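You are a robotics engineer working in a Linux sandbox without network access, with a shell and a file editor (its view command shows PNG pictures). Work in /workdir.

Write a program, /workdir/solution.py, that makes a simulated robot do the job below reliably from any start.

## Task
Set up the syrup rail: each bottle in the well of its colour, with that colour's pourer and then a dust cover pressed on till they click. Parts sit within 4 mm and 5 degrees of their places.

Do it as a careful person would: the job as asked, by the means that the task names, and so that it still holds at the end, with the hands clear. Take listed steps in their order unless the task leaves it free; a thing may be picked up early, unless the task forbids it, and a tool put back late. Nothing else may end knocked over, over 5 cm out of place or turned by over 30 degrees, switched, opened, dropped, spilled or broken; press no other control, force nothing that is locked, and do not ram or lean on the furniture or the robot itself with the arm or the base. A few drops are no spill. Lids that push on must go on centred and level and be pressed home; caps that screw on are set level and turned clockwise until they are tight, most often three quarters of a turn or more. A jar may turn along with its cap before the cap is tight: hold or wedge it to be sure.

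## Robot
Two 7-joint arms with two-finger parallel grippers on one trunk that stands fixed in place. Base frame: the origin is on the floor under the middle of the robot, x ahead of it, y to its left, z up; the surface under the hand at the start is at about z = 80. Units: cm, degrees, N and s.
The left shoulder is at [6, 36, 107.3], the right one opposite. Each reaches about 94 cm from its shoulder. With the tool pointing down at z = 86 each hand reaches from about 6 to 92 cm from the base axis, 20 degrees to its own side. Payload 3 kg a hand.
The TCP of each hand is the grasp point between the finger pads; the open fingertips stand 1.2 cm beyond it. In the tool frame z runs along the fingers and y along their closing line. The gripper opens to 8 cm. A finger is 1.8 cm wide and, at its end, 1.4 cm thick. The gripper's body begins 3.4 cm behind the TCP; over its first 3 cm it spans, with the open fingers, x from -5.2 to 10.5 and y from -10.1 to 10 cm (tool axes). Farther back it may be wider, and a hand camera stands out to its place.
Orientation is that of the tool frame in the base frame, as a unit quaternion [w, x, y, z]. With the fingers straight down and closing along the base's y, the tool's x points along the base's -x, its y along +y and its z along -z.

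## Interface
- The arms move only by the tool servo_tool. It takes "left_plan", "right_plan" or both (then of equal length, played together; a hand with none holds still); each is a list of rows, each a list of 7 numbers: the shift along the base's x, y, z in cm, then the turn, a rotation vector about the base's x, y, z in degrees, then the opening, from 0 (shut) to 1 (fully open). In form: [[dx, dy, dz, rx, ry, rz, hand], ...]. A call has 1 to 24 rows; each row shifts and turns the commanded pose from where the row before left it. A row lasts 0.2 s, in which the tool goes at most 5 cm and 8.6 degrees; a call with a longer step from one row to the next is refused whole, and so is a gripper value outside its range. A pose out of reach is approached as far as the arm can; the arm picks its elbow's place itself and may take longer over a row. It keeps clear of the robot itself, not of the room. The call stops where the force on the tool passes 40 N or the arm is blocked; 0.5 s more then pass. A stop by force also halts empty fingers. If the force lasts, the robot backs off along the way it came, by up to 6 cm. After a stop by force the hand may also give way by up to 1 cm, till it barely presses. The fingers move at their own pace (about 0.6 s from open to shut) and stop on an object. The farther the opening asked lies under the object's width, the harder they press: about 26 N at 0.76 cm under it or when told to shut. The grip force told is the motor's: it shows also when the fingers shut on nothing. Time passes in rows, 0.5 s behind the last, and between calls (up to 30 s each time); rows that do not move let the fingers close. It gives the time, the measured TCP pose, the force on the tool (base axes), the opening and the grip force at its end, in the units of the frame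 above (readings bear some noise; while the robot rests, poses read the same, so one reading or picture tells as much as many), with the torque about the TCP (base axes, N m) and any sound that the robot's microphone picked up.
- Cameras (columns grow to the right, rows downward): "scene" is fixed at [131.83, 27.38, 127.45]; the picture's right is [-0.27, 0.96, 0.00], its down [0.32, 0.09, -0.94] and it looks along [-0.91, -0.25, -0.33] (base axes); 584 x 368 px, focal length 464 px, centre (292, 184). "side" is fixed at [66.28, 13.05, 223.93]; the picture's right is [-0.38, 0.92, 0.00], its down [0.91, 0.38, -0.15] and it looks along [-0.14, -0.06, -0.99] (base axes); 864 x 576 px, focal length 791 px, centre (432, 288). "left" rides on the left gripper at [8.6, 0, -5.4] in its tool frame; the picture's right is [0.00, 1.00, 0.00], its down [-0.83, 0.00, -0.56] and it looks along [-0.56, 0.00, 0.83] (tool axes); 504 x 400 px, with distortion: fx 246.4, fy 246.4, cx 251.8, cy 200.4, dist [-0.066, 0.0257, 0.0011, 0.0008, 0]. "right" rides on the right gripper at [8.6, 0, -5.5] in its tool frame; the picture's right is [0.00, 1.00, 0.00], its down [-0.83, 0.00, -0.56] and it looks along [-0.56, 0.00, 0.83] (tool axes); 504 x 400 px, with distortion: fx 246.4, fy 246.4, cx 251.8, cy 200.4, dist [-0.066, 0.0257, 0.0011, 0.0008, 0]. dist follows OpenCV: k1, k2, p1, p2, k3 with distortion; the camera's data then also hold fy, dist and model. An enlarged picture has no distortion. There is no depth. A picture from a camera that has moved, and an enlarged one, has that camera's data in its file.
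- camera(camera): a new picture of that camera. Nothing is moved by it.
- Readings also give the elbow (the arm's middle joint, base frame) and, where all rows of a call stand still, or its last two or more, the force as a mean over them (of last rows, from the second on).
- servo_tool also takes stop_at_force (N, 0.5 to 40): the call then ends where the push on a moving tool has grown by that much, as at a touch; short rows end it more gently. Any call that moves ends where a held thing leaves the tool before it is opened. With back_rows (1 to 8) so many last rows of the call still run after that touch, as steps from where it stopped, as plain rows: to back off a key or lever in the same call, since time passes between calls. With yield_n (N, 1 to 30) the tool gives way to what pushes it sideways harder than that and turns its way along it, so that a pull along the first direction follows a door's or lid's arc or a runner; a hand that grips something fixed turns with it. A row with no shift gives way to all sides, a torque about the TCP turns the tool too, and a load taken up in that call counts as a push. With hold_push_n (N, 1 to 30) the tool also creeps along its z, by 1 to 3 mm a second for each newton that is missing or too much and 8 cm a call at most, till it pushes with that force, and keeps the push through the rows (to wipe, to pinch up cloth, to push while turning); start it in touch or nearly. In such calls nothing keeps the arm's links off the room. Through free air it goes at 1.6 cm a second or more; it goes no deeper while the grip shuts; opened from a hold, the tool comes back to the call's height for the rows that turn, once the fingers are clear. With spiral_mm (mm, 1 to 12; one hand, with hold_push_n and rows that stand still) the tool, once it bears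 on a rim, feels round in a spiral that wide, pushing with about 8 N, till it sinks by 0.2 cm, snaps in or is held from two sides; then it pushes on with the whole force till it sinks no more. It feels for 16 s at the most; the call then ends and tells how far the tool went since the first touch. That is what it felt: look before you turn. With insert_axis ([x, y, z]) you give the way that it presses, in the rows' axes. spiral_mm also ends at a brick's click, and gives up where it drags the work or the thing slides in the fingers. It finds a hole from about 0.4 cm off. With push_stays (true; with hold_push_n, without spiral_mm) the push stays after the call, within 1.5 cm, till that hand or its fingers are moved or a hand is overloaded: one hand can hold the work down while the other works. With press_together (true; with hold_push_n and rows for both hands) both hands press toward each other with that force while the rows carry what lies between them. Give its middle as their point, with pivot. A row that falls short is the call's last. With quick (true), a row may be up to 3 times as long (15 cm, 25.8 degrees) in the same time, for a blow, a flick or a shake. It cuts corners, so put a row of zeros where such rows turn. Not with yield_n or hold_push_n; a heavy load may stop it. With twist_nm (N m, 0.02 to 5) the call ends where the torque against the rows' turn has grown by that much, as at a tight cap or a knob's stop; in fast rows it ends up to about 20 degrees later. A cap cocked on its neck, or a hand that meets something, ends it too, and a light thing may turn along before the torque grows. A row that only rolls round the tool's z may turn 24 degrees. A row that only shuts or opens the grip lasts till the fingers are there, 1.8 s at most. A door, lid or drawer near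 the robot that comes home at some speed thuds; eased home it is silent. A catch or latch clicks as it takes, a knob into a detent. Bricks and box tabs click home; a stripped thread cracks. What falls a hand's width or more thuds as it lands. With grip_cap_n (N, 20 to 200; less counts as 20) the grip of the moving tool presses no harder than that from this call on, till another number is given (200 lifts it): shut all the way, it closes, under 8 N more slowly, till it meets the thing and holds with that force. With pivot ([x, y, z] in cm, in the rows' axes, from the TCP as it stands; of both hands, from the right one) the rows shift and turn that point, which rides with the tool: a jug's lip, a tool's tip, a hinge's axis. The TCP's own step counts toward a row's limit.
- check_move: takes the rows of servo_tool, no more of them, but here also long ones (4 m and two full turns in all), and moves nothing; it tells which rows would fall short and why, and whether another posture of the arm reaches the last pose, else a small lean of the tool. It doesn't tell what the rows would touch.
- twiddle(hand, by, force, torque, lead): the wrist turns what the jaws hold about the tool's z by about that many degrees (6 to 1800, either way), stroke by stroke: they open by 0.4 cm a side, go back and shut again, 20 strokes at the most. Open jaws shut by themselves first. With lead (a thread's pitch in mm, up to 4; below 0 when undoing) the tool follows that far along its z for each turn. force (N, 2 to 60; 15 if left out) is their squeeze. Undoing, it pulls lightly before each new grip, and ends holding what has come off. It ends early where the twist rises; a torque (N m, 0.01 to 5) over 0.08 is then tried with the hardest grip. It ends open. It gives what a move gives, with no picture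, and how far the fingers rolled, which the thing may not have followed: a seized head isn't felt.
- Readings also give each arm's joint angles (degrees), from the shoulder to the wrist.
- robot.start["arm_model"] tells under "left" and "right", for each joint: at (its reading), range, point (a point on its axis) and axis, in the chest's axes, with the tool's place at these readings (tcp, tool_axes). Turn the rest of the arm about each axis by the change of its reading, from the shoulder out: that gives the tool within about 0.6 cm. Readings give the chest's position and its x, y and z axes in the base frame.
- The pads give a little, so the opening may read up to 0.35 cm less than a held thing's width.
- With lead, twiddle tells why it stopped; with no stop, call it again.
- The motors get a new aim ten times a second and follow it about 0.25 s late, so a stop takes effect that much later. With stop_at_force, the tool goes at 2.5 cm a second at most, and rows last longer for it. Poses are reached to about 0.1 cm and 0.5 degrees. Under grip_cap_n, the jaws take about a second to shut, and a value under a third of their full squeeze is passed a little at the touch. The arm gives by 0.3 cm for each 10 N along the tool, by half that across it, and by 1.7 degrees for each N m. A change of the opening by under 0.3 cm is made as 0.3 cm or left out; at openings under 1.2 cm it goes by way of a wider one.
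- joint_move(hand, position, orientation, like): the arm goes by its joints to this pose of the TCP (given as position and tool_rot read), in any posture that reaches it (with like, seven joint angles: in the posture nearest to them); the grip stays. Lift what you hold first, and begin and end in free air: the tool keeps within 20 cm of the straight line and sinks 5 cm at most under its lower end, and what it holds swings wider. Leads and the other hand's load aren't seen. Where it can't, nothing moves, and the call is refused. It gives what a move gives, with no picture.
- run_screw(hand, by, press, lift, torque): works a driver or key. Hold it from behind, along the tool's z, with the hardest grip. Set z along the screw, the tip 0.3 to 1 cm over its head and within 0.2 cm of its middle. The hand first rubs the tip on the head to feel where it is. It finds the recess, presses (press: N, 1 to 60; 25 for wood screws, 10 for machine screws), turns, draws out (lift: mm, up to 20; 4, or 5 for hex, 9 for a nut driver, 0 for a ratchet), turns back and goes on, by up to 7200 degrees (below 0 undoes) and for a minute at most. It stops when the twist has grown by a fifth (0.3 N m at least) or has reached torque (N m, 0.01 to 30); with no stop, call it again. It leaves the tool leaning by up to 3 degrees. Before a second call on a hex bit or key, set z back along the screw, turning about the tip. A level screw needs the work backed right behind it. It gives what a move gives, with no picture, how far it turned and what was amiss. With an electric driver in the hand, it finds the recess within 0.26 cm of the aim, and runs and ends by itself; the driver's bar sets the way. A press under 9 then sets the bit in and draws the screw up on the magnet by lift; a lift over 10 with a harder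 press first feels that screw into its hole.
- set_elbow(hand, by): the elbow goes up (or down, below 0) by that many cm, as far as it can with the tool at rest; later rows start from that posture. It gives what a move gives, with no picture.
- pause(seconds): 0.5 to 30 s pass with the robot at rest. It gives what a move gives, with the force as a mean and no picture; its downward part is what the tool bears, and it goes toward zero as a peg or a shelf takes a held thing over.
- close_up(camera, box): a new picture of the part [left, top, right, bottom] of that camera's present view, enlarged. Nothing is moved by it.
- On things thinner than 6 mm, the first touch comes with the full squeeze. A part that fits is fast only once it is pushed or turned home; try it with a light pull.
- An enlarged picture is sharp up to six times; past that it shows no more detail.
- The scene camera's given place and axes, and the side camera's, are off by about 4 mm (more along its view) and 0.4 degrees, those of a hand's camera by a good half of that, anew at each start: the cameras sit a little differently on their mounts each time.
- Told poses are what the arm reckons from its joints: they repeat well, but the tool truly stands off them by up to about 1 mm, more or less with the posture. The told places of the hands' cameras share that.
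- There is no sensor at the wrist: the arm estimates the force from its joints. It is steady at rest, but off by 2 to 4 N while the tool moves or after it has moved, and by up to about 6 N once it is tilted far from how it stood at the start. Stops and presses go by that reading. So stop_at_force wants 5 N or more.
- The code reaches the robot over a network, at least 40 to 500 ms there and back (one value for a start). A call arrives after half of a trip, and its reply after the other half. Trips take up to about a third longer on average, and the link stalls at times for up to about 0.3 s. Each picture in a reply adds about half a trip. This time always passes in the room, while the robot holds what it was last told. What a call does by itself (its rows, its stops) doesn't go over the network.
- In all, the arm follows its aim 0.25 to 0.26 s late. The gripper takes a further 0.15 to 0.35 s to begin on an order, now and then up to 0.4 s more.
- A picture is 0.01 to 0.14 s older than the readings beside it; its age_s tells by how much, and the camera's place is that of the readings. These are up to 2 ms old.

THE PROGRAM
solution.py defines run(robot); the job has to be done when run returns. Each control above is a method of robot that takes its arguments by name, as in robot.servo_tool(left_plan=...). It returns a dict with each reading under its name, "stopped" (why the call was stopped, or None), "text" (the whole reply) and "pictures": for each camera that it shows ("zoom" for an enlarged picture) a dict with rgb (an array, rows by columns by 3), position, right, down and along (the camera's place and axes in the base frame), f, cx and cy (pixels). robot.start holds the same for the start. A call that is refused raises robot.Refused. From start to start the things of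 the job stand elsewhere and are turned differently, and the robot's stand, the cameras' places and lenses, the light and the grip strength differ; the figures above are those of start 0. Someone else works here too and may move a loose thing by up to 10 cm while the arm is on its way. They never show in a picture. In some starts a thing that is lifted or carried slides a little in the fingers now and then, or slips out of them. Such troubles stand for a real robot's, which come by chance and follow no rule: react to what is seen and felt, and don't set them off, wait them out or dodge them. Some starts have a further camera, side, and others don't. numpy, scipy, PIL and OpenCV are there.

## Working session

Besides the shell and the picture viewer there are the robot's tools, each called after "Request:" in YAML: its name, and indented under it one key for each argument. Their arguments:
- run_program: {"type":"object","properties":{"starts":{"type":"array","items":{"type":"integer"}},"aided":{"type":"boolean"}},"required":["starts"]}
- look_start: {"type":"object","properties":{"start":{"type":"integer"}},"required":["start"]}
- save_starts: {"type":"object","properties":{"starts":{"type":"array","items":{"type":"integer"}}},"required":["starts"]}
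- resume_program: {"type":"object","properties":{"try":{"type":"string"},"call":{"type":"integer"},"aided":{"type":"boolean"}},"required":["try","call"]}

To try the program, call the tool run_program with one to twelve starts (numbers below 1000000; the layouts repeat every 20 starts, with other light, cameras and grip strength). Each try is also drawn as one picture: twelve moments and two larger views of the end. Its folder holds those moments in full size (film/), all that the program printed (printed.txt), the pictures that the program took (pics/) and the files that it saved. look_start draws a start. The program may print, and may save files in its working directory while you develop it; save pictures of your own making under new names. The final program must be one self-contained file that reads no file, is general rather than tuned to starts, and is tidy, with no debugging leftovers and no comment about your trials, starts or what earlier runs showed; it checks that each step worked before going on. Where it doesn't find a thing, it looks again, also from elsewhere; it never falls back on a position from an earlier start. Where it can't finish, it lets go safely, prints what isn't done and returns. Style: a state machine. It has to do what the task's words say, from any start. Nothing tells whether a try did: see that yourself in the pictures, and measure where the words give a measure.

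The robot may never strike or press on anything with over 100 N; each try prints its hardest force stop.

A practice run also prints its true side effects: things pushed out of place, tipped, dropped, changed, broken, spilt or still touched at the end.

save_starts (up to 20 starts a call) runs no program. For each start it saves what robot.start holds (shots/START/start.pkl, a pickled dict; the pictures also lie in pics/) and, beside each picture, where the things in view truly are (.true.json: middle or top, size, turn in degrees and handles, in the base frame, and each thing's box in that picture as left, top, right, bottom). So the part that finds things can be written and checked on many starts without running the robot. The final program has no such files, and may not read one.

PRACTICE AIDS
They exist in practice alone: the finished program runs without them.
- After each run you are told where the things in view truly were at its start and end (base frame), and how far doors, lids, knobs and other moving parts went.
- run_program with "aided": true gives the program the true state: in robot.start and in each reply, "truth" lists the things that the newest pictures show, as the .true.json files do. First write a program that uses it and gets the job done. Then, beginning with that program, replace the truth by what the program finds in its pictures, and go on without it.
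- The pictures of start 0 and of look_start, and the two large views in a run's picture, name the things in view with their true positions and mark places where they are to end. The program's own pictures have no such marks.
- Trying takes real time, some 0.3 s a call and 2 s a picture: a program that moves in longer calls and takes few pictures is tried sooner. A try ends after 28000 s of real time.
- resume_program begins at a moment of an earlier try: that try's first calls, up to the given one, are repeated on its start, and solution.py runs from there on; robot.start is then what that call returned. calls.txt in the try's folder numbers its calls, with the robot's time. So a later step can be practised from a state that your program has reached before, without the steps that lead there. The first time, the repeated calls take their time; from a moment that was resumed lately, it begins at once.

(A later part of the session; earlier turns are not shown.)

```bash
cd /workdir && cat src/50_plan.py
```

```text
# ---------------------------------------------------------------- planning

@dataclass
class Plan:
    """How an arm takes a part and stands it up elsewhere."""
    cost: float
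    arm: Arm
    pick: np.ndarray
    place: np.ndarray


def crowding(clearance):
    return 2 * excess(2, clearance) ** 2 + NEVER * (clearance < 0.1)


def grasps(part):
    """The ways to take a part: hand poses, their cost, and the hand's pitch and height when it is set down."""
    height = part.grip[0]
    point = part.at(height)
    if part.upside_down:            # it is laid down first
        for way, lean in itertools.product((1, -1), (40, 45, 50)):
            yield pitched(PAD, point, YAWS, way * lean), 0, way * (lean - 90), part.kind.radius
    elif part.upright:
        askew = 0 if part.bend is None else 2 * np.sin(np.radians(YAWS - part.bend)) ** 2
        for pitch in np.arange(0.0, part.kind.most_pitch + 1, 5):
            yield pitched(PAD, point, YAWS, pitch), askew + 2 * (pitch / part.kind.most_pitch) ** 2, pitch, height
    else:
        point[2] = max(point[2], TABLE + 1.55)
        slope = np.degrees(np.arcsin(part.axis[2]))
        for way, lean in itertools.product((1, -1), np.arange(0.0, 51, 5)):
            yaws = azimuth(way * part.axis) + np.array([-360, 0, 360])
            yield pitched(PAD, point, yaws, -way * lean), 0, way * (90 - lean - slope), height


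def end_costs(arm, poses, balls, gap):
    """What each pose costs as the lower end of a way down."""
    cost = np.maximum(arm.strain(poses), arm.strain(shifted(poses, 10 * UP)))
    possible = cost < NEVER
    if possible.any():
        cost[possible] += crowding(arm.clearance(poses[possible], balls, gap))
    return cost


def best_plan(arms, part, feet, near_pick, near_place):
    """The cheapest plan that brings the part's foot to one of `feet`, the earlier ones preferred, or None."""
    best, gap = None, part.grip[1] + part.kind.opening
    ranks, yaws = combinations(np.arange(len(feet)), YAWS)
    for arm, (picks, pick_costs, pitch, height) in itertools.product(arms if len(feet) else (), grasps(part)):
        pick_costs = pick_costs + end_costs(arm, picks, near_pick, gap)
        pick_costs += NEVER * (box_clearance(picks, hand_boxes(gap)[4:], part.balls) < 0)
        if pick_costs.min() >= NEVER:
            continue
        places = pitched(PAD, feet[ranks] + height * UP, yaws, pitch)
        place_costs = end_costs(arm, places, near_place, gap) + 0.3 * ranks
        i, j = combinations(np.argsort(pick_costs)[:10], np.argsort(place_costs)[:10])
        between = [arm.strain(shifted(picks[i] + part_way * (places[j] - picks[i]), 10 * UP)) for part_way in (0.25, 0.5, 0.75)]
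        costs = pick_costs[i] + place_costs[j] + np.max(between, 0) + abs(picks[i, 3] - places[j, 3]) / 90
        k = np.argmin(costs)
        if costs[k] < (best.cost if best else NEVER):
            best = Plan(costs[k], arm, picks[i[k]], places[j[k]])
    return best


def shoves(part, ground, balls):
    """The shifts, along or across a part, that leave it on bare cloth and meet nothing on the way."""
    for turn, length in itertools.product((0, 90, 180, 270), (5, 9, 14, 20)):
        shift = length * heading(azimuth(part.axis) + turn)
        if (ground.room_at(part.mark + shift) > 2.5
                and not any(part.moved(part_way * shift).overlaps(balls) for part_way in np.linspace(0.3, 1, 6))):
            yield shift


def plan_shove(arm, part, shift, balls):
    """The cheapest plan by which an arm's shut fingers come down behind a part and give it a shift."""
    way, own = unit(shift), part.balls
    behind = part.mark - way * np.max((part.mark - own[:, :3]) @ way + own[:, 3]) - 0.2 * UP
    yaws, pitches, gaps = combinations(YAWS, np.arange(-40.0, 41, 10), (1.5, 0.5))
    starts = pitched(TIP, behind - np.outer(gaps, way), yaws, pitches)
    costs = 3 * (gaps < 1) + NEVER * (box_clearance(starts, hand_boxes(0)[4:], own) < 0)
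    costs += np.max([end_costs(arm, shifted(starts, part_way * shift), balls, 0) for part_way in (0, 0.5, 1)], 0)
    start = starts[np.argmin(costs)]
    return Plan(costs.min(), arm, start, shifted(start, shift + way))
```

```bash
cd /workdir && cat src/60_job.py
```

```text
# ---------------------------------------------------------------- the job

class State(Enum):
    SURVEY = "survey"
    CALIBRATE = "calibrate"
    TAKE_STOCK = "take_stock"
    CHOOSE = "choose"
    LOCATE = "locate"
    PICK = "pick"
    CARRY = "carry"
    AIM = "aim"
    INSERT = "insert"
    PRESS = "press"
    RELEASE = "release"
    PUT_DOWN = "put_down"
    SHOVE = "shove"
    TRACE = "trace"
    RECOVER = "recover"
    INSPECT = "inspect"
    FINISH = "finish"
    END = "end"


class Job:
    """The state machine.  Each state is a method that returns the next state, or raises Trouble."""

    MOST_TRIES = 14                 # for one part
    MOST_TROUBLES = 40

    def __init__(self, robot):
        self.robot = robot
        self.arms = [Arm(robot, name) for name in ("left", "right")]
        self.stacks = {}            # for each colour: its well and the parts that are home in it
        self.loose = []             # the other parts, as last seen
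        self.fixtures = np.zeros((0, 4))  # balls that fill the rack and whatever else stands about
        self.decoys = []            # what looks like a part from afar, but is none
        self.views, self.ground = {}, None
        self.calibrated = set()
        self.colour = self.part = self.plan = self.width = None
        self.lost = False
        self.to_seat = False        # whether the plan leads to the part's seat, or only to a free spot
        self.tries, self.surveys, self.troubles = Counter(), 0, 0

    def run(self):
        state = State.SURVEY
        while state is not State.END:
            try:
                state = getattr(self, state.value)()
            except (Trouble, self.robot.Refused) as trouble:
                print("Trouble in state %s: %s" % (state.name, trouble))
                self.troubles += 1
                if self.troubles > self.MOST_TROUBLES:
                    state = State.FINISH
                else:
                    state = State.TRACE if isinstance(trouble, Dropped) else State.RECOVER
        self.report()

    def report(self):
        undone = ["%s of the %s well" % (kind.name, colour) for colour in COLOURS
                  for kind in STACK[max(len(self.stacks.get(colour, ())), 1):]]
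        print("Not done: " + ", ".join(undone) if undone else "The syrup rail is set up.")

    # ---- what is where

    @property
    def stack(self):
        return self.stacks[self.colour]

    @property
    def wells(self):
        return [stack[0] for stack in self.stacks.values()]

    def balls(self, *leaving_out):
        things = itertools.chain(self.loose, *self.stacks.values())
        return np.r_[self.fixtures, balls_of(thing for thing in things if thing not in leaving_out)]

    def seated(self, kind):
        """A part of this kind as it would stand on the present stack."""
        foot = at_height(self.stack[-1].foot, self.stack[0].foot[2] + kind.seat)
        return Thing(kind, None if kind is COVER else self.colour, foot)

    def reachable(self, kind):
        """Places on the table that an arm can get at, close enough together for a search for such a thing."""
        places = grid_round(np.zeros(3), 100, 0.43 * kind.radius)
        distances = np.min([apart(places, arm.shoulder) for arm in self.arms], 0)
        return places[(distances < 82) & (places[:, 0] > 34) & (abs(places[:, 1]) < 70)]

    def use(self, arm):
        """Makes room for one arm."""
        for other in self.arms:
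            if other is not arm:
                other.go_home(self.balls())
        self.arm = arm
        arm.unwind(self.balls())

    def look_at(self, thing, slants, distance=22.0, margin=2.5, **options):
        """Moves the camera to look at a thing.  Returns a wide view and a close one."""
        self.arm.travel(self.arm.viewpoint(thing.mark, distance, slants, self.balls(), **options), self.balls())
        wide = self.arm.look()
        return wide, self.arm.look_closely(wide, thing, margin)

    def plan_for(self, part, arms):
        """Plans the part's way to its seat, or failing that, to a free spot from which it can be taken anew."""
        balls, self.plan = self.balls(part), None
        if part.upright and not part.upside_down:
            self.plan = best_plan(arms, part, self.seated(part.kind).foot[None], balls, self.balls(part, *self.stack))
        self.to_seat = self.plan is not None
        if not self.to_seat:
            near = self.stack[0].foot if part.upright else part.foot
            self.plan = best_plan(arms, part, self.ground.free_spots(near, balls), balls, balls)
        return self.plan

    # ---- the states: getting to know the table

    def survey(self):
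        """Looks the table over from above, each time from other places, and finds the rail."""
        shift = min(self.surveys, 1) * 7 * heading(137.0 * self.surveys)
        self.surveys, self.lost = self.surveys + 1, False
        for arm in sorted(self.arms, key=lambda arm: arm is not self.arm):
            self.use(arm)
            self.views[arm] = []
            for ahead, aside in ((46, 10), (58, -6), (60, -26), (44, -18)):
                point = at_height(arm.shoulder + [ahead, aside * arm.side, 0], TABLE) + shift
                arm.travel(arm.viewpoint(point, 42, (-10, 0), self.balls()), self.balls(), TABLE + 28)
                self.views[arm].append(arm.look())
        wells = find_wells(sum(self.views.values(), []), self.reachable(WELL))
        for well in wells:
            stack = self.stacks.setdefault(well.colour, [well])
            if apart(well.foot, stack[0].foot) > 1:
                for thing in stack:
                    thing.foot[:2] = well.foot[:2]
        if not self.stacks:
            raise Trouble("the rail is not to be seen")
        return State.CALIBRATE

    def calibrate(self):
        """Finds the error of each camera's mount by turning the hand above the wells."""
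        for arm in sorted(set(self.arms) - self.calibrated, key=lambda arm: arm is not self.arm):
            self.use(arm)
            near, second, *_ = sorted(self.wells, key=lambda well: apart(well.foot, arm.shoulder))
            outward = at_height(second.foot - arm.shoulder, 0)
            point = arm.shoulder + unit(outward) * min(np.linalg.norm(outward), 68)
            across = wrap(2 * azimuth(second.foot - near.foot) + 180) / 2
            views = []
            for turn, height in ((0, 32), (0, 20), (90, 20), (180, 20), (180, 30)):
                yaw = across + arm.side * turn
                arm.travel(np.array([*at_height(point, TABLE + height), yaw, 0, 0]), self.balls(), TABLE + 20)
                views.append(arm.look())
            arm.mount = calibrate(views, self.wells)
            arm.rise(TABLE + 30)
            for view in self.views[arm]:
                view.remount(arm.mount)
            self.calibrated.add(arm)
        return State.TAKE_STOCK

    def take_stock(self):
        """Finds the parts that are not home yet in the survey's views."""
        views, placed = sum(self.views.values(), []), sum(self.stacks.values(), [])
        first_time, self.ground = not self.ground, Ground(views)
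        for view in views:
            view.hide(balls_of(placed))
            view.blank("pale", rail_corners(self.wells))
        wanted = Counter((kind, None if kind is COVER else colour) for colour, stack in self.stacks.items()
                         for kind in STACK[len(stack):])
        found = []
        for (kind, colour), lying in itertools.product(wanted, (False, True)):
            places = self.reachable(kind)
            places = places[cdist(places[:, :2], [well.foot[:2] for well in self.wells]).min(1) > WELL.radius + 1]
            found += search(kind, colour, views, places, lying, 4 + 3 * wanted[kind, colour])
        found = [thing for thing in found if self.believable(thing, views)]
        self.loose = []
        for thing in sorted(found, key=lambda thing: -merit(thing, views) * 0.4 ** self.doubts(thing)):
            if wanted[thing.kind, thing.colour] and not thing.overlaps(balls_of(placed + self.loose)):
                wanted[thing.kind, thing.colour] -= 1
                self.loose.append(thing)
        if first_time:
            self.decoys = [thing for thing in found if apart(self.balls(), thing.mark).min() > 8]
            self.fixtures = np.r_[self.ground.clutter(views, self.balls()), rack_under(self.loose)]
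        return State.CHOOSE

    def believable(self, thing, views):
        """Whether a find can be a part."""
        return (merit(thing, views) > 0.2
                and not np.any(apart(self.fixtures[self.fixtures[:, 2] > TABLE + 4], thing.mark) < 2)
                and (thing.kind is not BOTTLE or label_colour(thing, views) == thing.colour))

    def doubts(self, thing):
        """How often such a find at this place has turned out to be something else."""
        return sum(decoy.kind is thing.kind and apart(decoy.mark, thing.mark) < 3 for decoy in self.decoys)

    # ---- the states: bringing one part home

    def choose(self):
        """Picks the next part: the lowest layer first, and in it the well that is farthest from the parts.

        A part that gives much trouble waits until the others are out of its way."""
        def urgency(colour):
            stack = self.stacks[colour]
            ways = sum(apart(stack[0].foot, thing.foot) for thing in self.loose if thing.kind is STACK[len(stack)])
            return -(self.tries[colour, len(stack)] // 4), -len(stack), ways

        open_colours = [colour for colour, stack in self.stacks.items()
                        if len(stack) < len(STACK) and self.tries[colour, len(stack)] < self.MOST_TRIES]
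        if not open_colours:
            return State.INSPECT
        self.colour = max(open_colours, key=urgency)
        self.tries[self.colour, len(self.stack)] += 1
        parts = [thing for thing in self.loose if thing.kind is STACK[len(self.stack)] and thing.colour in (self.colour, None)]
        if not parts:
            return State.SURVEY
        self.part = min(parts, key=lambda thing: apart(thing.foot, self.stack[0].foot) + 50 * (not thing.upright))
        plan = self.plan_for(self.part, self.arms)
        self.use(plan.arm if plan else min(self.arms, key=lambda arm: apart(arm.shoulder, self.part.foot)))
        return State.LOCATE

    def locate(self):
        """Looks closely at the part, at a slant and from straight above, and plans its way."""
        guess = self.part
        distance = 28 if guess.kind is BOTTLE else 22
        views = [self.look_at(guess, slants, distance)[1] for slants in ((-25, 25), (0,))]
        places = grid_round(guess.mark, 2.5, 0.4)
        found = search(guess.kind, guess.colour, views, places, False, 2) + search(guess.kind, guess.colour, views, places, True, 3)
        found = [refine(thing, views, (0.2, 0.2, 0.3), (0, 0, 0) if thing.upright else (3, 3, 3), 0.08) for thing in found]
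        part = max((thing for thing in found if abs(thing.balls[0, 2] - thing.balls[0, 3] - TABLE - 0.7) < 1.5),
                   key=lambda thing: merit(thing, views), default=replace(guess, score=0))
        if part.upright and part.score:
            part.foot[2] = TABLE + min(part.kind.stands, key=lambda stand: abs(TABLE + stand - part.foot[2]))
            if apart(part.foot, guess.foot) > 0.8:
                views[1] = self.look_at(part, (0,), distance)[1]
            seen = from_above(part, views[1], 0.6)
            part = replace(seen, foot=at_height(seen.foot, part.foot[2]), upside_down=guess.upside_down,
                           bend=bend_of(seen, views[1]) if seen.kind is POURER else None)
        elif part.kind is COVER:
            part = right_way_round(part, views)
        self.loose.remove(guess)
        if part.score < part.kind.least_score or (part.kind is BOTTLE and label_colour(part, views) != part.colour):
            self.decoys.append(guess)
            return State.SURVEY
        self.part = part
        self.loose.append(part)
        if self.plan_for(part, [self.arm]):
            return State.PICK
        return State.CHOOSE if self.plan_for(part, self.arms) else State.SHOVE

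    def check_place(self, part, view):
        """Raises Trouble if the part is no longer where it was seen."""
        fit = refine(part, [view], (0.3, 0.3, 0))
        if fit.score < 0.1 or apart(fit.foot, part.foot) > 1.0:
            raise Trouble("the %s has been moved" % part)

    def pick(self):
        """Comes down round the part, feeling for anything in the way, and grips it."""
        arm, part = self.arm, self.part
        width = part.grip[1]
        arm.opening = width + part.kind.opening
        above = no_lower(self.plan.pick, part.summit + 2.2)
        arm.travel(above, self.balls())
        self.check_place(part, arm.look())
        if arm.move(self.plan.pick, speed=5, force=9, rest=1) and arm.pose[2] > self.plan.pick[2] + 0.6:
            raise Trouble("something is in the way of the fingers")
        arm.set_opening(0)
        if abs(arm.gap - width) > 0.4:
            arm.set_opening(width + part.kind.opening)
            raise Trouble("the fingers did not get the %s" % part)
        arm.take(part)
        arm.clicked = False
        self.loose.remove(part)
        self.width = arm.gap
        if apart(part.foot, self.stack[-1].foot) < 1:
            return State.PRESS
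        return State.CARRY if self.to_seat else State.PUT_DOWN

    def carry_to(self, goal, spare=0.0):
        """Carries the upright part to a hand pose, round tall things and no higher than it has to."""
        arm, balls = self.arm, self.balls()
        lowest = max(TABLE + 2.5, SAFE - arm.pose[2] + arm.held().foot[2]) + spare
        tall = balls[balls[:, 2] + balls[:, 3] > lowest + 4]
        line = self.ground.route(arm.held().foot, arm.held(goal).foot, tall, arm.load.kind.radius, arm.shoulder)
        poses = arm.holding(line + lowest * UP, np.linspace(arm.pose[3], goal[3], len(line)))
        lifts = np.arange(0.0, 30)
        clear = np.array([arm.clearance(shifted(poses, lift * UP), balls) > 1.4 + spare for lift in lifts])
        poses[:, 2] += ndimage.maximum_filter1d(lifts[np.argmax(clear, 0)], 3)
        arm.rise(poses[0, 2], 12)
        arm.move(*poses[1:], speed=14)
        arm.travel(goal, balls)

    def check_hold(self, view):
        """Sees whether the part still sits right in the fingers; allows for a bottle that has swung there."""
        arm, held = self.arm, self.arm.held()
        if abs(arm.gap - self.width) > 0.25:
            raise Trouble("the %s has slid in the fingers" % held)
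        if held.kind is BOTTLE:
            fit = refine(held, [view], (0.15, 0.15, 0.2), (0, 5, 0), frame=arm.rotation.as_matrix().T, pivot=held.grip[0])
            if apart(fit.foot, held.foot) > 0.35:
                arm.take(fit)

    def viewpoint_on_stack(self, shun=()):
        """A pose from which the top of the stack is seen from above, past the held part."""
        target, arm = self.stack[-1], self.arm
        if arm.load.kind is BOTTLE:
            return arm.viewpoint(target.mark, 25, (6, 1, -4, -9), self.balls(), (arm.load_pitch,), (-30, -20), shun)
        return arm.viewpoint(target.mark, 21 + (target.kind is BOTTLE) * 6, (0,), self.balls(), aims=(-24, -8), shun=shun)

    def carry(self):
        self.carry_to(self.viewpoint_on_stack())
        return State.AIM

    def aim(self):
        """Looks at the top of the stack from above, and at the part in the hand."""
        arm, target = self.arm, self.stack[-1]
        for again in (False, True):
            if again:
                arm.travel(self.viewpoint_on_stack([arm.pose[3]]), self.balls())
            wide = arm.look()
            self.check_hold(wide)
            seen = from_above(target, arm.look_closely(wide, target, 1.5), 1.2)
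            if seen.score > 0.4:
                target.foot[:2] = seen.foot[:2]
                return State.INSERT
        self.lost = True
        raise Trouble("the %s is not where it was" % target)

    def insert(self):
        """Lowers the part into its seat; if it lands on the rim, tries again a little to each side."""
        arm, kind = self.arm, self.arm.load.kind
        home = arm.holding(self.seated(kind).foot, self.plan.place[3:4])[0]
        top = self.stack[-1].summit - self.seated(kind).foot[2]
        arm.travel(shifted(home, (top + 1.7) * UP), self.balls())
        missing = np.inf
        for offset in (0 * UP, *(kind.play * heading(home[3] + np.array([0, 180, 90, 270])))):
            arm.move(no_lower(shifted(home, offset), arm.pose[2]), speed=3, rest=1)
            if not arm.move(shifted(home, offset + (kind.entry + 0.6) * UP), speed=5, force=10):
                arm.move(shifted(home, offset - 0.6 * UP), speed=1.5, force=12)
            missing = min(missing, arm.pose[2] - home[2])
            if arm.clicked or missing < 0.7 * kind.entry:
                self.plan.place = shifted(home, offset)
                return State.PRESS
            arm.move(shifted(arm.pose, 0.8 * UP), speed=5)
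        arm.load.upside_down = kind is COVER and missing > 2 * kind.entry
        raise Trouble("the %s does not go in" % arm.load)

    def press(self):
        """Presses a pourer or a cover down till it clicks."""
        arm = self.arm
        for force, depth in ((26, 1.8), (30, 2.5), (34, 3.2)):
            if arm.load.kind.clicks and not arm.clicked:
                arm.move(shifted(self.plan.place, -depth * UP), speed=1.5, force=force)
        if arm.load.kind.clicks and not arm.clicked:
            raise Trouble("the %s does not click" % arm.load)
        return State.RELEASE

    def let_go(self):
        arm = self.arm
        part, arm.load = arm.held(), None
        arm.set_opening(arm.gap + part.kind.opening)
        arm.rise(part.at(part.kind.height)[2] + 3.5, 12)
        return part

    def release(self):
        """Lets go of the part, which is home."""
        self.stack.append(self.seated(self.arm.load.kind))
        self.let_go()
        return State.CHOOSE

    # ---- the states: when something went wrong

    def put_down(self):
        """Stands the held part on a free spot of the cloth."""
        arm, plan, balls = self.arm, self.plan, self.balls()
        if self.to_seat:
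            spots = self.ground.free_spots(arm.held().foot, balls)
            ranks, yaws = combinations(np.arange(len(spots)), YAWS)
            poses = arm.holding(spots[ranks], yaws)
            costs = end_costs(arm, shifted(poses, 3 * UP), balls, arm.gap + 2) + 0.3 * ranks + abs(yaws - arm.pose[3]) / 90
            plan.place, self.to_seat = poses[np.argmin(costs)], False
        above = shifted(plan.place, 4 * UP)
        if arm.held().upright:
            self.carry_to(above, 1.5)
        else:
            arm.move(shifted(arm.pose, 3 * UP), speed=8)
            arm.travel(above, balls, TABLE + 14)
        arm.move(shifted(plan.place, -1.0 * UP), speed=2, force=7)
        part = self.let_go()
        self.loose.append(replace(part, bend=None, upside_down=part.upside_down and part.upright))
        return State.SURVEY if self.lost else State.CHOOSE

    def shove(self):
        """Pushes a lying part that no hand can take out into the open."""
        part, plans = self.part, []
        self.loose.remove(part)
        for shift in () if part.upright else shoves(part, self.ground, self.balls()):
            plan = min((plan_shove(arm, part, shift, self.balls()) for arm in self.arms), key=lambda plan: plan.cost)
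            if plan.cost < NEVER:
                plan.cost += np.linalg.norm(shift) / 2 + 100 * (not self.plan_for(part.moved(shift), self.arms))
                plans.append(plan)
        self.loose.append(part)
        if not plans:
            raise Trouble("no hand can get at the %s" % part)
        plan = min(plans, key=lambda plan: plan.cost)
        self.use(plan.arm)
        self.arm.set_opening(0)
        self.arm.travel(no_lower(plan.pick, part.summit + 3.2), self.balls())
        self.arm.move(plan.pick, speed=2.5, force=7)
        self.arm.move(no_lower(plan.place, self.arm.pose[2]), speed=2.5, force=14)
        self.arm.rise(TABLE + 28)
        return State.SURVEY

    def shows_in_seat(self, part):
        """Whether the part is seen in its seat, in one of three views across the rail."""
        shun = [azimuth(way * (self.wells[0].foot - self.wells[-1].foot)) for way in (1, -1)]
        for _ in range(3):
            fit = refine(part, self.look_at(part, (-25, 25), 26, shun=shun)[1:], (0.2, 0.2, 0.3))
            if fit.score > 0.8 * part.kind.least_score and apart(fit.foot, part.foot) < 0.8:
                return True
            shun.append(self.arm.pose[3])
        return False

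    def trace(self):
        """After a drop: takes hold of the part if it has fallen into its seat, and else looks for it on the table."""
        arm, part = self.arm, self.seated(self.part.kind)
        over_seat = self.to_seat and apart(arm.pose, part.foot) < 4
        arm.set_opening(arm.gap + 4)
        arm.rise(max(arm.pose[2] + 6, TABLE + 28), 10)
        if not over_seat or not self.shows_in_seat(part):
            return State.SURVEY
        if arm.clicked:
            self.stack.append(part)
            return State.CHOOSE
        self.part, self.plan.pick = part, self.plan.place
        self.loose.append(part)
        return State.PICK

    def recover(self):
        """Backs away upwards, and frees the hand if it holds something."""
        arm = self.arm
        arm.mishaps.append(arm.goal)
        if arm.load:
            arm.rise(arm.pose[2] + 3, 8)
            return State.PUT_DOWN
        arm.rise(TABLE + 28)
        return State.CHOOSE if len(self.calibrated) == len(self.arms) and self.ground else State.SURVEY

    # ---- the states: the end

    def inspect(self):
        """Looks whether each cover is still on."""
        for stack in self.stacks.values():
            if len(stack) == len(STACK):
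                self.use(min(self.arms, key=lambda arm: apart(arm.shoulder, stack[0].foot) - 8 * (arm is self.arm)))
                if not self.shows_in_seat(stack[-1]):
                    stack.pop()
                    return State.SURVEY
        return State.FINISH

    def finish(self):
        """Sets down whatever is still held, and takes the hands away."""
        if self.arm.load:
            with suppress(Trouble, self.robot.Refused):
                self.arm.move(shifted(self.arm.pose, (TABLE - 1 - self.arm.held().foot[2]) * UP), speed=3, force=7)
            with suppress(Trouble, self.robot.Refused):
                self.let_go()
        for arm in self.arms:
            with suppress(Trouble, self.robot.Refused):
                arm.go_home(self.balls())
        return State.END


def run(robot):
    Job(robot).run()
```

```bash
cd /workdir && cat src/20_vision.py src/30_ground.py
```

```text
# ---------------------------------------------------------------- seeing

def ramp(values, zero, one):
    return np.clip((values - zero) / (one - zero), 0, 1)


def paints_of(rgb):
    """Maps of how much each pixel looks like each paint, from 0 to 1."""
    rgb = cv2.GaussianBlur(rgb.astype(np.float32), (0, 0), 0.6)
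    log = np.log(rgb + 4)
    u, v, light = log[..., 0] - log[..., 1], log[..., 2] - log[..., 1], rgb.max(-1)
    tint, lit = np.hypot(u, v), ramp(light, 35, 70)
    paints = {
        "red": ramp(u, 0.3, 0.55) * ramp(v, -0.35, -0.15) * ramp(u - v, 0.15, 0.4) * lit,
        "yellow": ramp(v + 0.5 * u, -0.3, -0.55) * ramp(u, -0.25, -0.08) * ramp(u, 0.6, 0.4) * lit,
        "green": ramp(v, -0.1, -0.28) * ramp(u, -0.1, -0.35) * lit,
        "purple": ramp(v, 0.16, 0.38) * ramp(u, -0.05, 0.12) * ramp(v - u, -0.2, 0) * lit,
        "pale": 4 * ramp(tint, 0.7, 0) * ramp(light, 20, 110),
        "black": ramp(light, 110, 70) * ramp(u, -0.35, -0.12),
        "cloth": ramp(u, -0.15, -0.25) * ramp(v, -0.25, -0.15) * ramp(light, 25, 40) * ramp(light, 170, 140),
        "glass": log + 2 * (log - log.mean(-1, keepdims=True))}
    for colour in COLOURS:
        paints[colour + " label"] = np.maximum(paints[colour], ramp(tint, 0.38, 0.06) * ramp(light, 110, 150))
    return paints


class View:
    """A picture together with the camera that took it."""

    def __init__(self, picture, mount=np.zeros(6), fingers=()):
        self.picture = picture
        self.focal = np.array([picture["f"], picture.get("fy", picture["f"])])
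        self.centre = np.array([picture["cx"], picture["cy"]]) - 0.5
        self.dist = np.array(picture.get("dist", np.zeros(5)), float)
        self.remount(mount)
        self.paints, self.blurred = paints_of(picture["rgb"]), {}
        self.paints["seen"] = np.ones(picture["rgb"].shape[:2], np.float32)
        for corners in fingers:
            self.blank("seen", corners)

    def blank(self, paint, corners):
        """Wipes a paint off all that lies between the corners."""
        cv2.fillConvexPoly(self.paints[paint], cv2.convexHull(self.project(corners).astype(np.int32)), 0)

    def hide(self, balls):
        """Leaves what the balls cover out of account."""
        for (column, row), radius in zip(self.project(balls[:, :3]), 1.15 * balls[:, 3] * self.scale(balls[:, :3])):
            cv2.circle(self.paints["seen"], (int(column), int(row)), int(radius) + 1, 0, -1)

    def remount(self, mount):
        """Corrects the camera's told place by a shift and a turn in its own axes."""
        axes = np.array([self.picture[key] for key in ("right", "down", "along")], float)
        self.eye = self.picture["position"] + mount[:3] @ axes
        self.axes = Rotation.from_rotvec(mount[3:], degrees=True).as_matrix() @ axes

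    def project(self, points):
        local = (points - self.eye) @ self.axes.T
        flat = local[..., :2] / np.maximum(local[..., 2:], 0.5)
        if self.dist.any():
            k1, k2, p1, p2, k3 = self.dist
            r2 = np.minimum(np.sum(flat * flat, -1, keepdims=True), 3.0)
            flat = flat * (1 + r2 * (k1 + r2 * (k2 + r2 * k3)) + 2 * flat @ [[p2], [p1]]) + r2 * [p2, p1]
        return flat * self.focal + self.centre

    def scale(self, points):
        """Pixels to the cm at each point."""
        return self.focal[0] / np.maximum((points - self.eye) @ self.axes[2], 5.0)

    def shows(self, point):
        """Whether a point is in the picture or close beside it."""
        return np.all(abs(self.project(point) - self.centre) < 1.15 * self.centre)

    def sample(self, paint, pixels, blur=0.0):
        key = paint, round(blur if blur < 4 else 1.4 ** round(np.log(blur) / np.log(1.4)))
        if key not in self.blurred:
            self.blurred[key] = cv2.GaussianBlur(self.paints[paint], (0, 0), key[1]) if key[1] else self.paints[paint]
        flat = pixels.reshape(-1, 2).astype(np.float32)
        padded = np.resize(flat, (len(flat) // 1024 + 1, 1024, 2))
        values = cv2.remap(self.blurred[key], padded, None, cv2.INTER_LINEAR, borderValue=0)
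        return values.reshape(-1, *values.shape[2:])[:len(flat)].reshape(pixels.shape[:-1] + values.shape[2:])


def outline(piece, feet, axes, eye, steps):
    """The outline of a piece in many poses as seen from `eye`: closed lines of points, and which of them count."""
    corners = np.array(piece.corners, float)
    rise = np.sum((eye - feet) * axes, -1, keepdims=True)
    across = eye - feet - rise * axes
    facing = unit(across + 1e-6)
    slopes = np.diff(corners[:, 0]) / np.diff(corners[:, 1])
    limit = (corners[:-1, 0] + slopes * (rise - corners[:-1, 1])) / (np.linalg.norm(across, axis=-1, keepdims=True) + 1e-6)
    lower = np.pi * (rise < corners[0, 1]) * piece.ends[0]
    upper = np.pi * (rise > corners[-1, 1]) * piece.ends[1]
    angles = np.repeat(np.concatenate([lower, np.arccos(np.clip(limit, -1, 1)), upper], -1), 2, -1)[:, 1:-1]
    knots = np.arange(angles.shape[1])
    blend = np.maximum(0, 1 - abs(np.linspace(0, knots[-1], steps * knots[-1] + 1)[:, None] - knots))
    angles, shape = angles @ blend.T, blend @ np.repeat(corners, 2, 0)
    angles, shape = np.concatenate([angles, -angles[:, ::-1]], -1), np.concatenate([shape, shape[::-1]])
    rim = np.cos(angles)[..., None] * facing[:, None] + np.sin(angles)[..., None] * np.cross(axes, facing)[:, None]
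    points = feet[:, None] + shape[:, 1:] * axes[:, None] + shape[:, :1] * rim
    return points, abs(np.sin(angles[:, 1:-1])) > 1e-4


def match(kind, colour, feet, axes, views, slack, steps=12):
    """How well each pose's outline lies on edges in the views, within `slack` cm: from about 0 to 1."""
    total, weights = np.zeros(len(feet)), np.zeros(len(feet))
    for view, piece in itertools.product(views, kind.pieces):
        points, counts = outline(piece, feet, axes, view.eye, steps)
        pixels = view.project(points)
        edges, pixels = (pixels[:, 2:] - pixels[:, :-2]) / 2, pixels[:, 1:-1]
        scale = view.scale(feet + axes * piece.corners[-1][1])[:, None]
        reach = np.maximum(slack * scale, 1.0)
        inward = reach[..., None] * unit(edges[..., ::-1] * [1, -1])
        inside, outside = (view.sample(piece.paint.format(colour), pixels + sign * inward, np.median(reach) / 2)
                           for sign in (1, -1))
        if piece.paint == "glass":
            contrast = np.tanh(np.linalg.norm(inside - outside, axis=-1) / 1.2)
        else:
            contrast = np.tanh(1.6 * (inside - outside))
        seen = np.minimum(view.sample("seen", pixels + inward), view.sample("seen", pixels - inward))
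        lengths = piece.weight * counts * np.linalg.norm(edges, axis=-1)
        lengths /= np.maximum(lengths.sum(1, keepdims=True) / piece.weight, 2 * piece.corners[0][0] * scale)
        total += np.sum(lengths * seen * contrast, 1)
        weights += np.sum(lengths * (0.9 * seen + 0.1), 1)
    return total / np.maximum(weights, 1e-6)


def climb(score, spread, slacks, count):
    """Searches round zero, ever more finely, for the parameters with the best `score(parameters, slack)`."""
    random = np.random.default_rng(0)
    best, spread = np.zeros(len(spread)), np.array(spread, float)
    for slack in slacks:
        tries = best + spread * random.standard_normal((count, len(spread)))
        tries[0] = best
        good = tries[np.argsort(-score(tries, slack))[:count // 7]]
        best, spread = good.mean(0), 0.35 * spread + 0.65 * np.sqrt(good.var(0) + (good.mean(0) - best) ** 2)
    return best, score(best[None], slacks[-1])[0]


def refine(thing, views, spread=(0.5, 0.5, 0), turn=(0, 0, 0), slack=0.1, detail=12, frame=np.eye(3), pivot=None):
    """The pose near the thing's that fits the views best.

    `spread` (cm) and `turn` (degrees) say how far to seek along and about the axes of `frame`;
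    turns are about the height `pivot`."""
    pivot = pivot or thing.kind.mark

    def poses(steps):
        axes = Rotation.from_rotvec(steps[:, 3:] @ frame, degrees=True).apply(thing.axis)
        return thing.at(pivot) + steps[:, :3] @ frame - pivot * axes, axes

    def score(steps, now):
        return match(thing.kind, thing.colour, *poses(steps), views, now, detail)

    freedom = np.count_nonzero([*spread, *turn])
    slacks = np.r_[np.geomspace(max(0.7 * max(spread), slack), slack, 2 + 2 * freedom), [slack] * (1 + freedom)]
    best, value = climb(score, [*spread, *turn], slacks, 14 * (1 + freedom))
    feet, axes = poses(best[None])
    return replace(thing, foot=feet[0], axis=axes[0], score=value)


def share(paint, points, radius, views):
    """How much of the paint shows round each point, on average over the views that see it."""
    total, count = 0.0, 0.01
    for view in views:
        pixels = view.project(points)
        seen = view.sample("seen", pixels)
        total = total + seen * view.sample(paint, pixels, 0.7 * radius * np.median(view.scale(points)))
        count = count + seen
    return total / count


def search(kind, colour, views, places, lying=False, most=6):
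    """The poses, at or near the places, in which the views may show such a thing, the likeliest first."""
    rise, paint = kind.radius if lying else kind.mark, kind.paint.format(colour)
    marks = np.concatenate([places + (TABLE + stand + rise) * UP for stand in kind.stands])
    if lying or kind is not BOTTLE:     # an upright bottle shows too little of its colour from above
        blobs = share(paint, marks, kind.radius, views) - share(paint, marks, 3 * kind.radius, views)
        marks = marks[np.argsort(-blobs)[:min(np.count_nonzero(blobs > 0.02), int(2000 / kind.radius))]]
    if not len(marks):
        return []
    ways = heading(np.arange(0.0, 360, 20)) if lying else [UP]
    axes, marks = np.repeat(ways, len(marks), 0), np.tile(marks, (len(ways), 1))
    feet, slack = marks - kind.mark * axes, 0.35 * kind.radius
    scores = np.concatenate([match(kind, colour, feet[i:i + 1000], axes[i:i + 1000], views, slack, 3)
                             for i in range(0, len(feet), 1000)])
    found, least = [], max(0.05, 0.3 * scores.max())
    while len(found) < most and scores.max() > least:
        best = np.argmax(scores)
        scores[(apart(marks, marks[best]) < (1.5 + lying) * kind.radius) & (axes @ axes[best] > 0)] = 0
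        showing = [view for view in views if view.shows(marks[best])]
        found.append(refine(Thing(kind, colour, feet[best], axes[best]), showing, (slack, slack, 0), (0, 0, 10 * lying), 0.25, 5))
    for view in views:
        view.blurred.clear()
    return sorted(found, key=lambda thing: -thing.score)


def merit(thing, views):
    """A found thing's score, less for what fits by chance more easily: lying poses, and outlines on the dark cloth."""
    cloth = share("cloth", at_height(thing.mark, TABLE)[None], 3 * thing.kind.radius, views)[0]
    return thing.score * (1 if thing.upright else 0.75) * (1 - 0.35 * cloth * (thing.kind is COVER))


def right_way_round(cover, views):
    """A lying cover or the same turned end for end, whichever fits better; only the rounded top tells them apart."""
    ways = cover, replace(cover, foot=cover.at(COVER.height), axis=-cover.axis)
    ways = [refine(way, views, (0.2, 0.2, 0.2), (2, 2, 2), 0.08) for way in ways]
    ways = [refine(way, views, (0.05, 0.05, 0.05), (0.5, 0.5, 0.5), 0.04) for way in ways]
    return replace(max(ways, key=lambda way: way.score), score=cover.score)


def rail_corners(wells):
    """The corners of the plate that carries the wells, with a little to spare."""
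    feet = np.array([well.foot for well in wells])
    along = unit(feet[np.argmax(apart(feet, feet[0]))] - feet[0])
    ends, sides, levels = combinations((-17.2, 17.2), (-5.4, 5.4), (-0.8, 0))
    return feet.mean(0) + np.outer(ends, along) + np.outer(sides, np.cross(UP, along)) + np.outer(levels, UP)


def rack_under(things):
    """Balls that fill the rack, if the pourers stand in it."""
    feet = np.array([thing.foot for thing in things if thing.kind is POURER and thing.upright])
    if len(feet) < len(COLOURS) or pdist(feet).max() > 20:
        return np.zeros((0, 4))
    first, last = feet[list(np.unravel_index(np.argmax(cdist(feet, feet)), (len(feet), len(feet))))]
    return np.array([[*at_height(first + way * (last - first), TABLE + 1.3), 2.2] for way in np.linspace(-0.1, 1.1, 12)])


def from_above(thing, view, reach):
    """The upright thing as a view from above shows it, within `reach` of where it is thought to be."""
    seen = replace(thing, kind=replace(thing.kind, pieces=thing.kind.top))
    feet = grid_round(thing.foot, reach, 0.2) + thing.foot[2] * UP
    seen.foot = feet[np.argmax(match(seen.kind, seen.colour, feet, np.tile(UP, (len(feet), 1)), [view], 0.2, 8))]
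    return replace(refine(seen, [view], (0.15, 0.15, 0.3), slack=0.05), kind=thing.kind)


def bend_of(pourer, view):
    """The azimuth of a pourer's bent spout, which hides part of its collar from above."""
    ways = heading(np.arange(0.0, 360, 10))
    return azimuth(-view.sample(pourer.colour, view.project(pourer.at(3.5) + 0.95 * ways), 1) @ ways)


def label_colour(bottle, views):
    """The colour that shows most on a bottle's label."""
    turns, heights = combinations(np.arange(0.0, 360, 15), (5.6, 7.0, 8.5, 9.9))
    normals = Rotation.align_vectors(bottle.axis, UP)[0].apply(heading(turns))
    points = bottle.foot + heights[:, None] * bottle.axis + BOTTLE.radius * normals
    votes = Counter()
    for view, colour in itertools.product(views, COLOURS):
        facing = excess(np.sum(unit(view.eye - points) * normals, 1), 0.1)
        votes[colour] += facing @ view.sample(colour, view.project(points))
    return max(votes, key=votes.get)


def find_wells(views, places):
    """The four wells: the likeliest choice of one of each colour that stands in an even row, or none."""
    best = []
    for wells in itertools.product(*(search(WELL, colour, views, places) for colour in COLOURS)):
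        feet = np.array([well.foot for well in wells])
        even = np.allclose(np.sort(pdist(feet)), WELL_PITCH * np.array([1, 1, 1, 2, 2, 3]), atol=1.5)
        if even and sum(well.score for well in wells) > sum(well.score for well in best):
            best = list(wells)
    return best


def calibrate(views, wells):
    """The error of a hand camera's mount, from its views of the wells from many sides.  Corrects views and wells."""
    mount = np.zeros(6)
    for spread in (0.4, 0.1):
        sightings = []
        for view, (index, well) in itertools.product(views, enumerate(wells)):
            rim = well.at(WELL.height) + WELL.radius * heading(np.arange(0.0, 360, 45))
            if view.sample("seen", view.project(rim)).min() > 0.99:
                fit = refine(well, [view], (spread, spread, 0), slack=0.06)
                if fit.score > 0.35:
                    sightings.append((view, index, view.project(fit.mark), view.scale(fit.foot)))
        if len(sightings) < 2 * len(views):
            raise Trouble("too few clear views of the wells")

        def misfits(values):
            for view in views:
                view.remount(values[:6])
            marks = [at_height(place, wells[0].mark[2]) for place in values[6:].reshape(-1, 2)]
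            errors = [(view.project(marks[index]) - pixel) / scale / 0.05 for view, index, pixel, scale in sightings]
            return np.concatenate([*errors, values[:6] / 0.25])

        values = optimize.least_squares(misfits, np.concatenate([mount, *(well.foot[:2] for well in wells)]), loss="soft_l1").x
        misfits(values)
        mount = values[:6]
        for well, place in zip(wells, values[6:].reshape(-1, 2)):
            well.foot[:2] = place
    return mount


# ---------------------------------------------------------------- the table

class Ground:
    """A map of how far each spot of the table is from the edge of the bare cloth."""

    STEP = 1.5

    def __init__(self, views):
        grid = np.mgrid[20:100:self.STEP, -80:80:self.STEP, TABLE:TABLE + 1]
        self.shape, self.spots = grid.shape[1:3], grid.reshape(3, -1).T
        self.cloth = ndimage.binary_opening(self.see_cloth(views, 0))
        self.room = self.STEP * ndimage.distance_transform_edt(self.cloth).ravel()
        self.links = KDTree(self.spots).query_pairs(2.3 * self.STEP, output_type="ndarray").T

    def see_cloth(self, views, height):
        """For the points at a height over the spots: whether the cloth is seen through them, in two views if possible."""
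        pixels = [view.project(self.spots + height * UP) for view in views]
        votes = sum(view.sample("cloth", at, 2) > 0.7 for view, at in zip(views, pixels))
        seen = sum(view.sample("seen", at) > 0.5 for view, at in zip(views, pixels))
        return (votes > (seen > 3)).reshape(self.shape)

    def clutter(self, views, known):
        """Balls that fill whatever stands on the cloth or behind it, away from the known things."""
        solid = ~self.cloth & np.logical_or.accumulate(self.cloth) & ndimage.binary_dilation(self.cloth, iterations=2)
        solid &= (self.distance_to(known) > 6).reshape(self.shape)
        points = np.zeros((0, 3))
        for height in np.arange(1.5, 15, 3):
            solid &= ~self.see_cloth(views, height)
            points = np.r_[points, self.spots[solid.ravel()] + height * UP]
        points = points[np.unique(points // 3, axis=0, return_index=True)[1]]
        return np.column_stack([points, np.full(len(points), 1.8)])

    def distance_to(self, balls):
        return np.min(cdist(self.spots[:, :2], balls[:, :2]) - balls[:, 3], 1, initial=99.0)

    def room_at(self, point):
        return self.room[np.argmin(apart(self.spots, point))]

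    def free_spots(self, near, balls, most=10):
        """Spots with bare cloth all round them, near a point and spread out."""
        room = np.minimum(self.room, self.distance_to(balls))
        cost, spots = apart(self.spots, near) + 6 * excess(9, room) + 999 * (room < 3.5), []
        while len(spots) < most and cost.min() < 999:
            spots.append(self.spots[np.argmin(cost)])
            cost[apart(self.spots, spots[-1]) < 5] = 999
        return np.array(spots).reshape(-1, 3)

    def route(self, start, goal, tall, radius, shoulder):
        """Points every few cm from start to goal: round the `tall` balls, within easy reach, and over bare cloth."""
        reach = apart(self.spots, shoulder)
        toll = (1 + 6 * np.exp(-(self.room / 4) ** 2) + 10 * excess(radius + 3.5, self.distance_to(tall))
                + excess(reach, 68) ** 2 + excess(38, reach))
        rows, columns = self.links
        costs = apart(self.spots[rows], self.spots[columns]) * (toll[rows] + toll[columns])
        first, last = (np.argmin(apart(self.spots, end)) for end in (start, goal))
        graph = sparse.csr_matrix((costs, (rows, columns)), (len(toll), len(toll)))
        onward = sparse.csgraph.dijkstra(graph, directed=False, indices=last, return_predecessors=True)[1]
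        line, here = [start[:2]], first
        while here != last and onward[here] != last:
            here = onward[here]
            line.append(self.spots[here, :2])
        line = np.array(line + [goal[:2]])
        line[1:-1] = (line[:-2] + 2 * line[1:-1] + line[2:]) / 4
        along = np.r_[0, np.cumsum(apart(line[1:], line[:-1]))]
        steps = np.linspace(0, along[-1], int(along[-1] / 3.5) + 2)
        return np.column_stack([np.interp(steps, along, line[:, 0]), np.interp(steps, along, line[:, 1]), 0 * steps])
```

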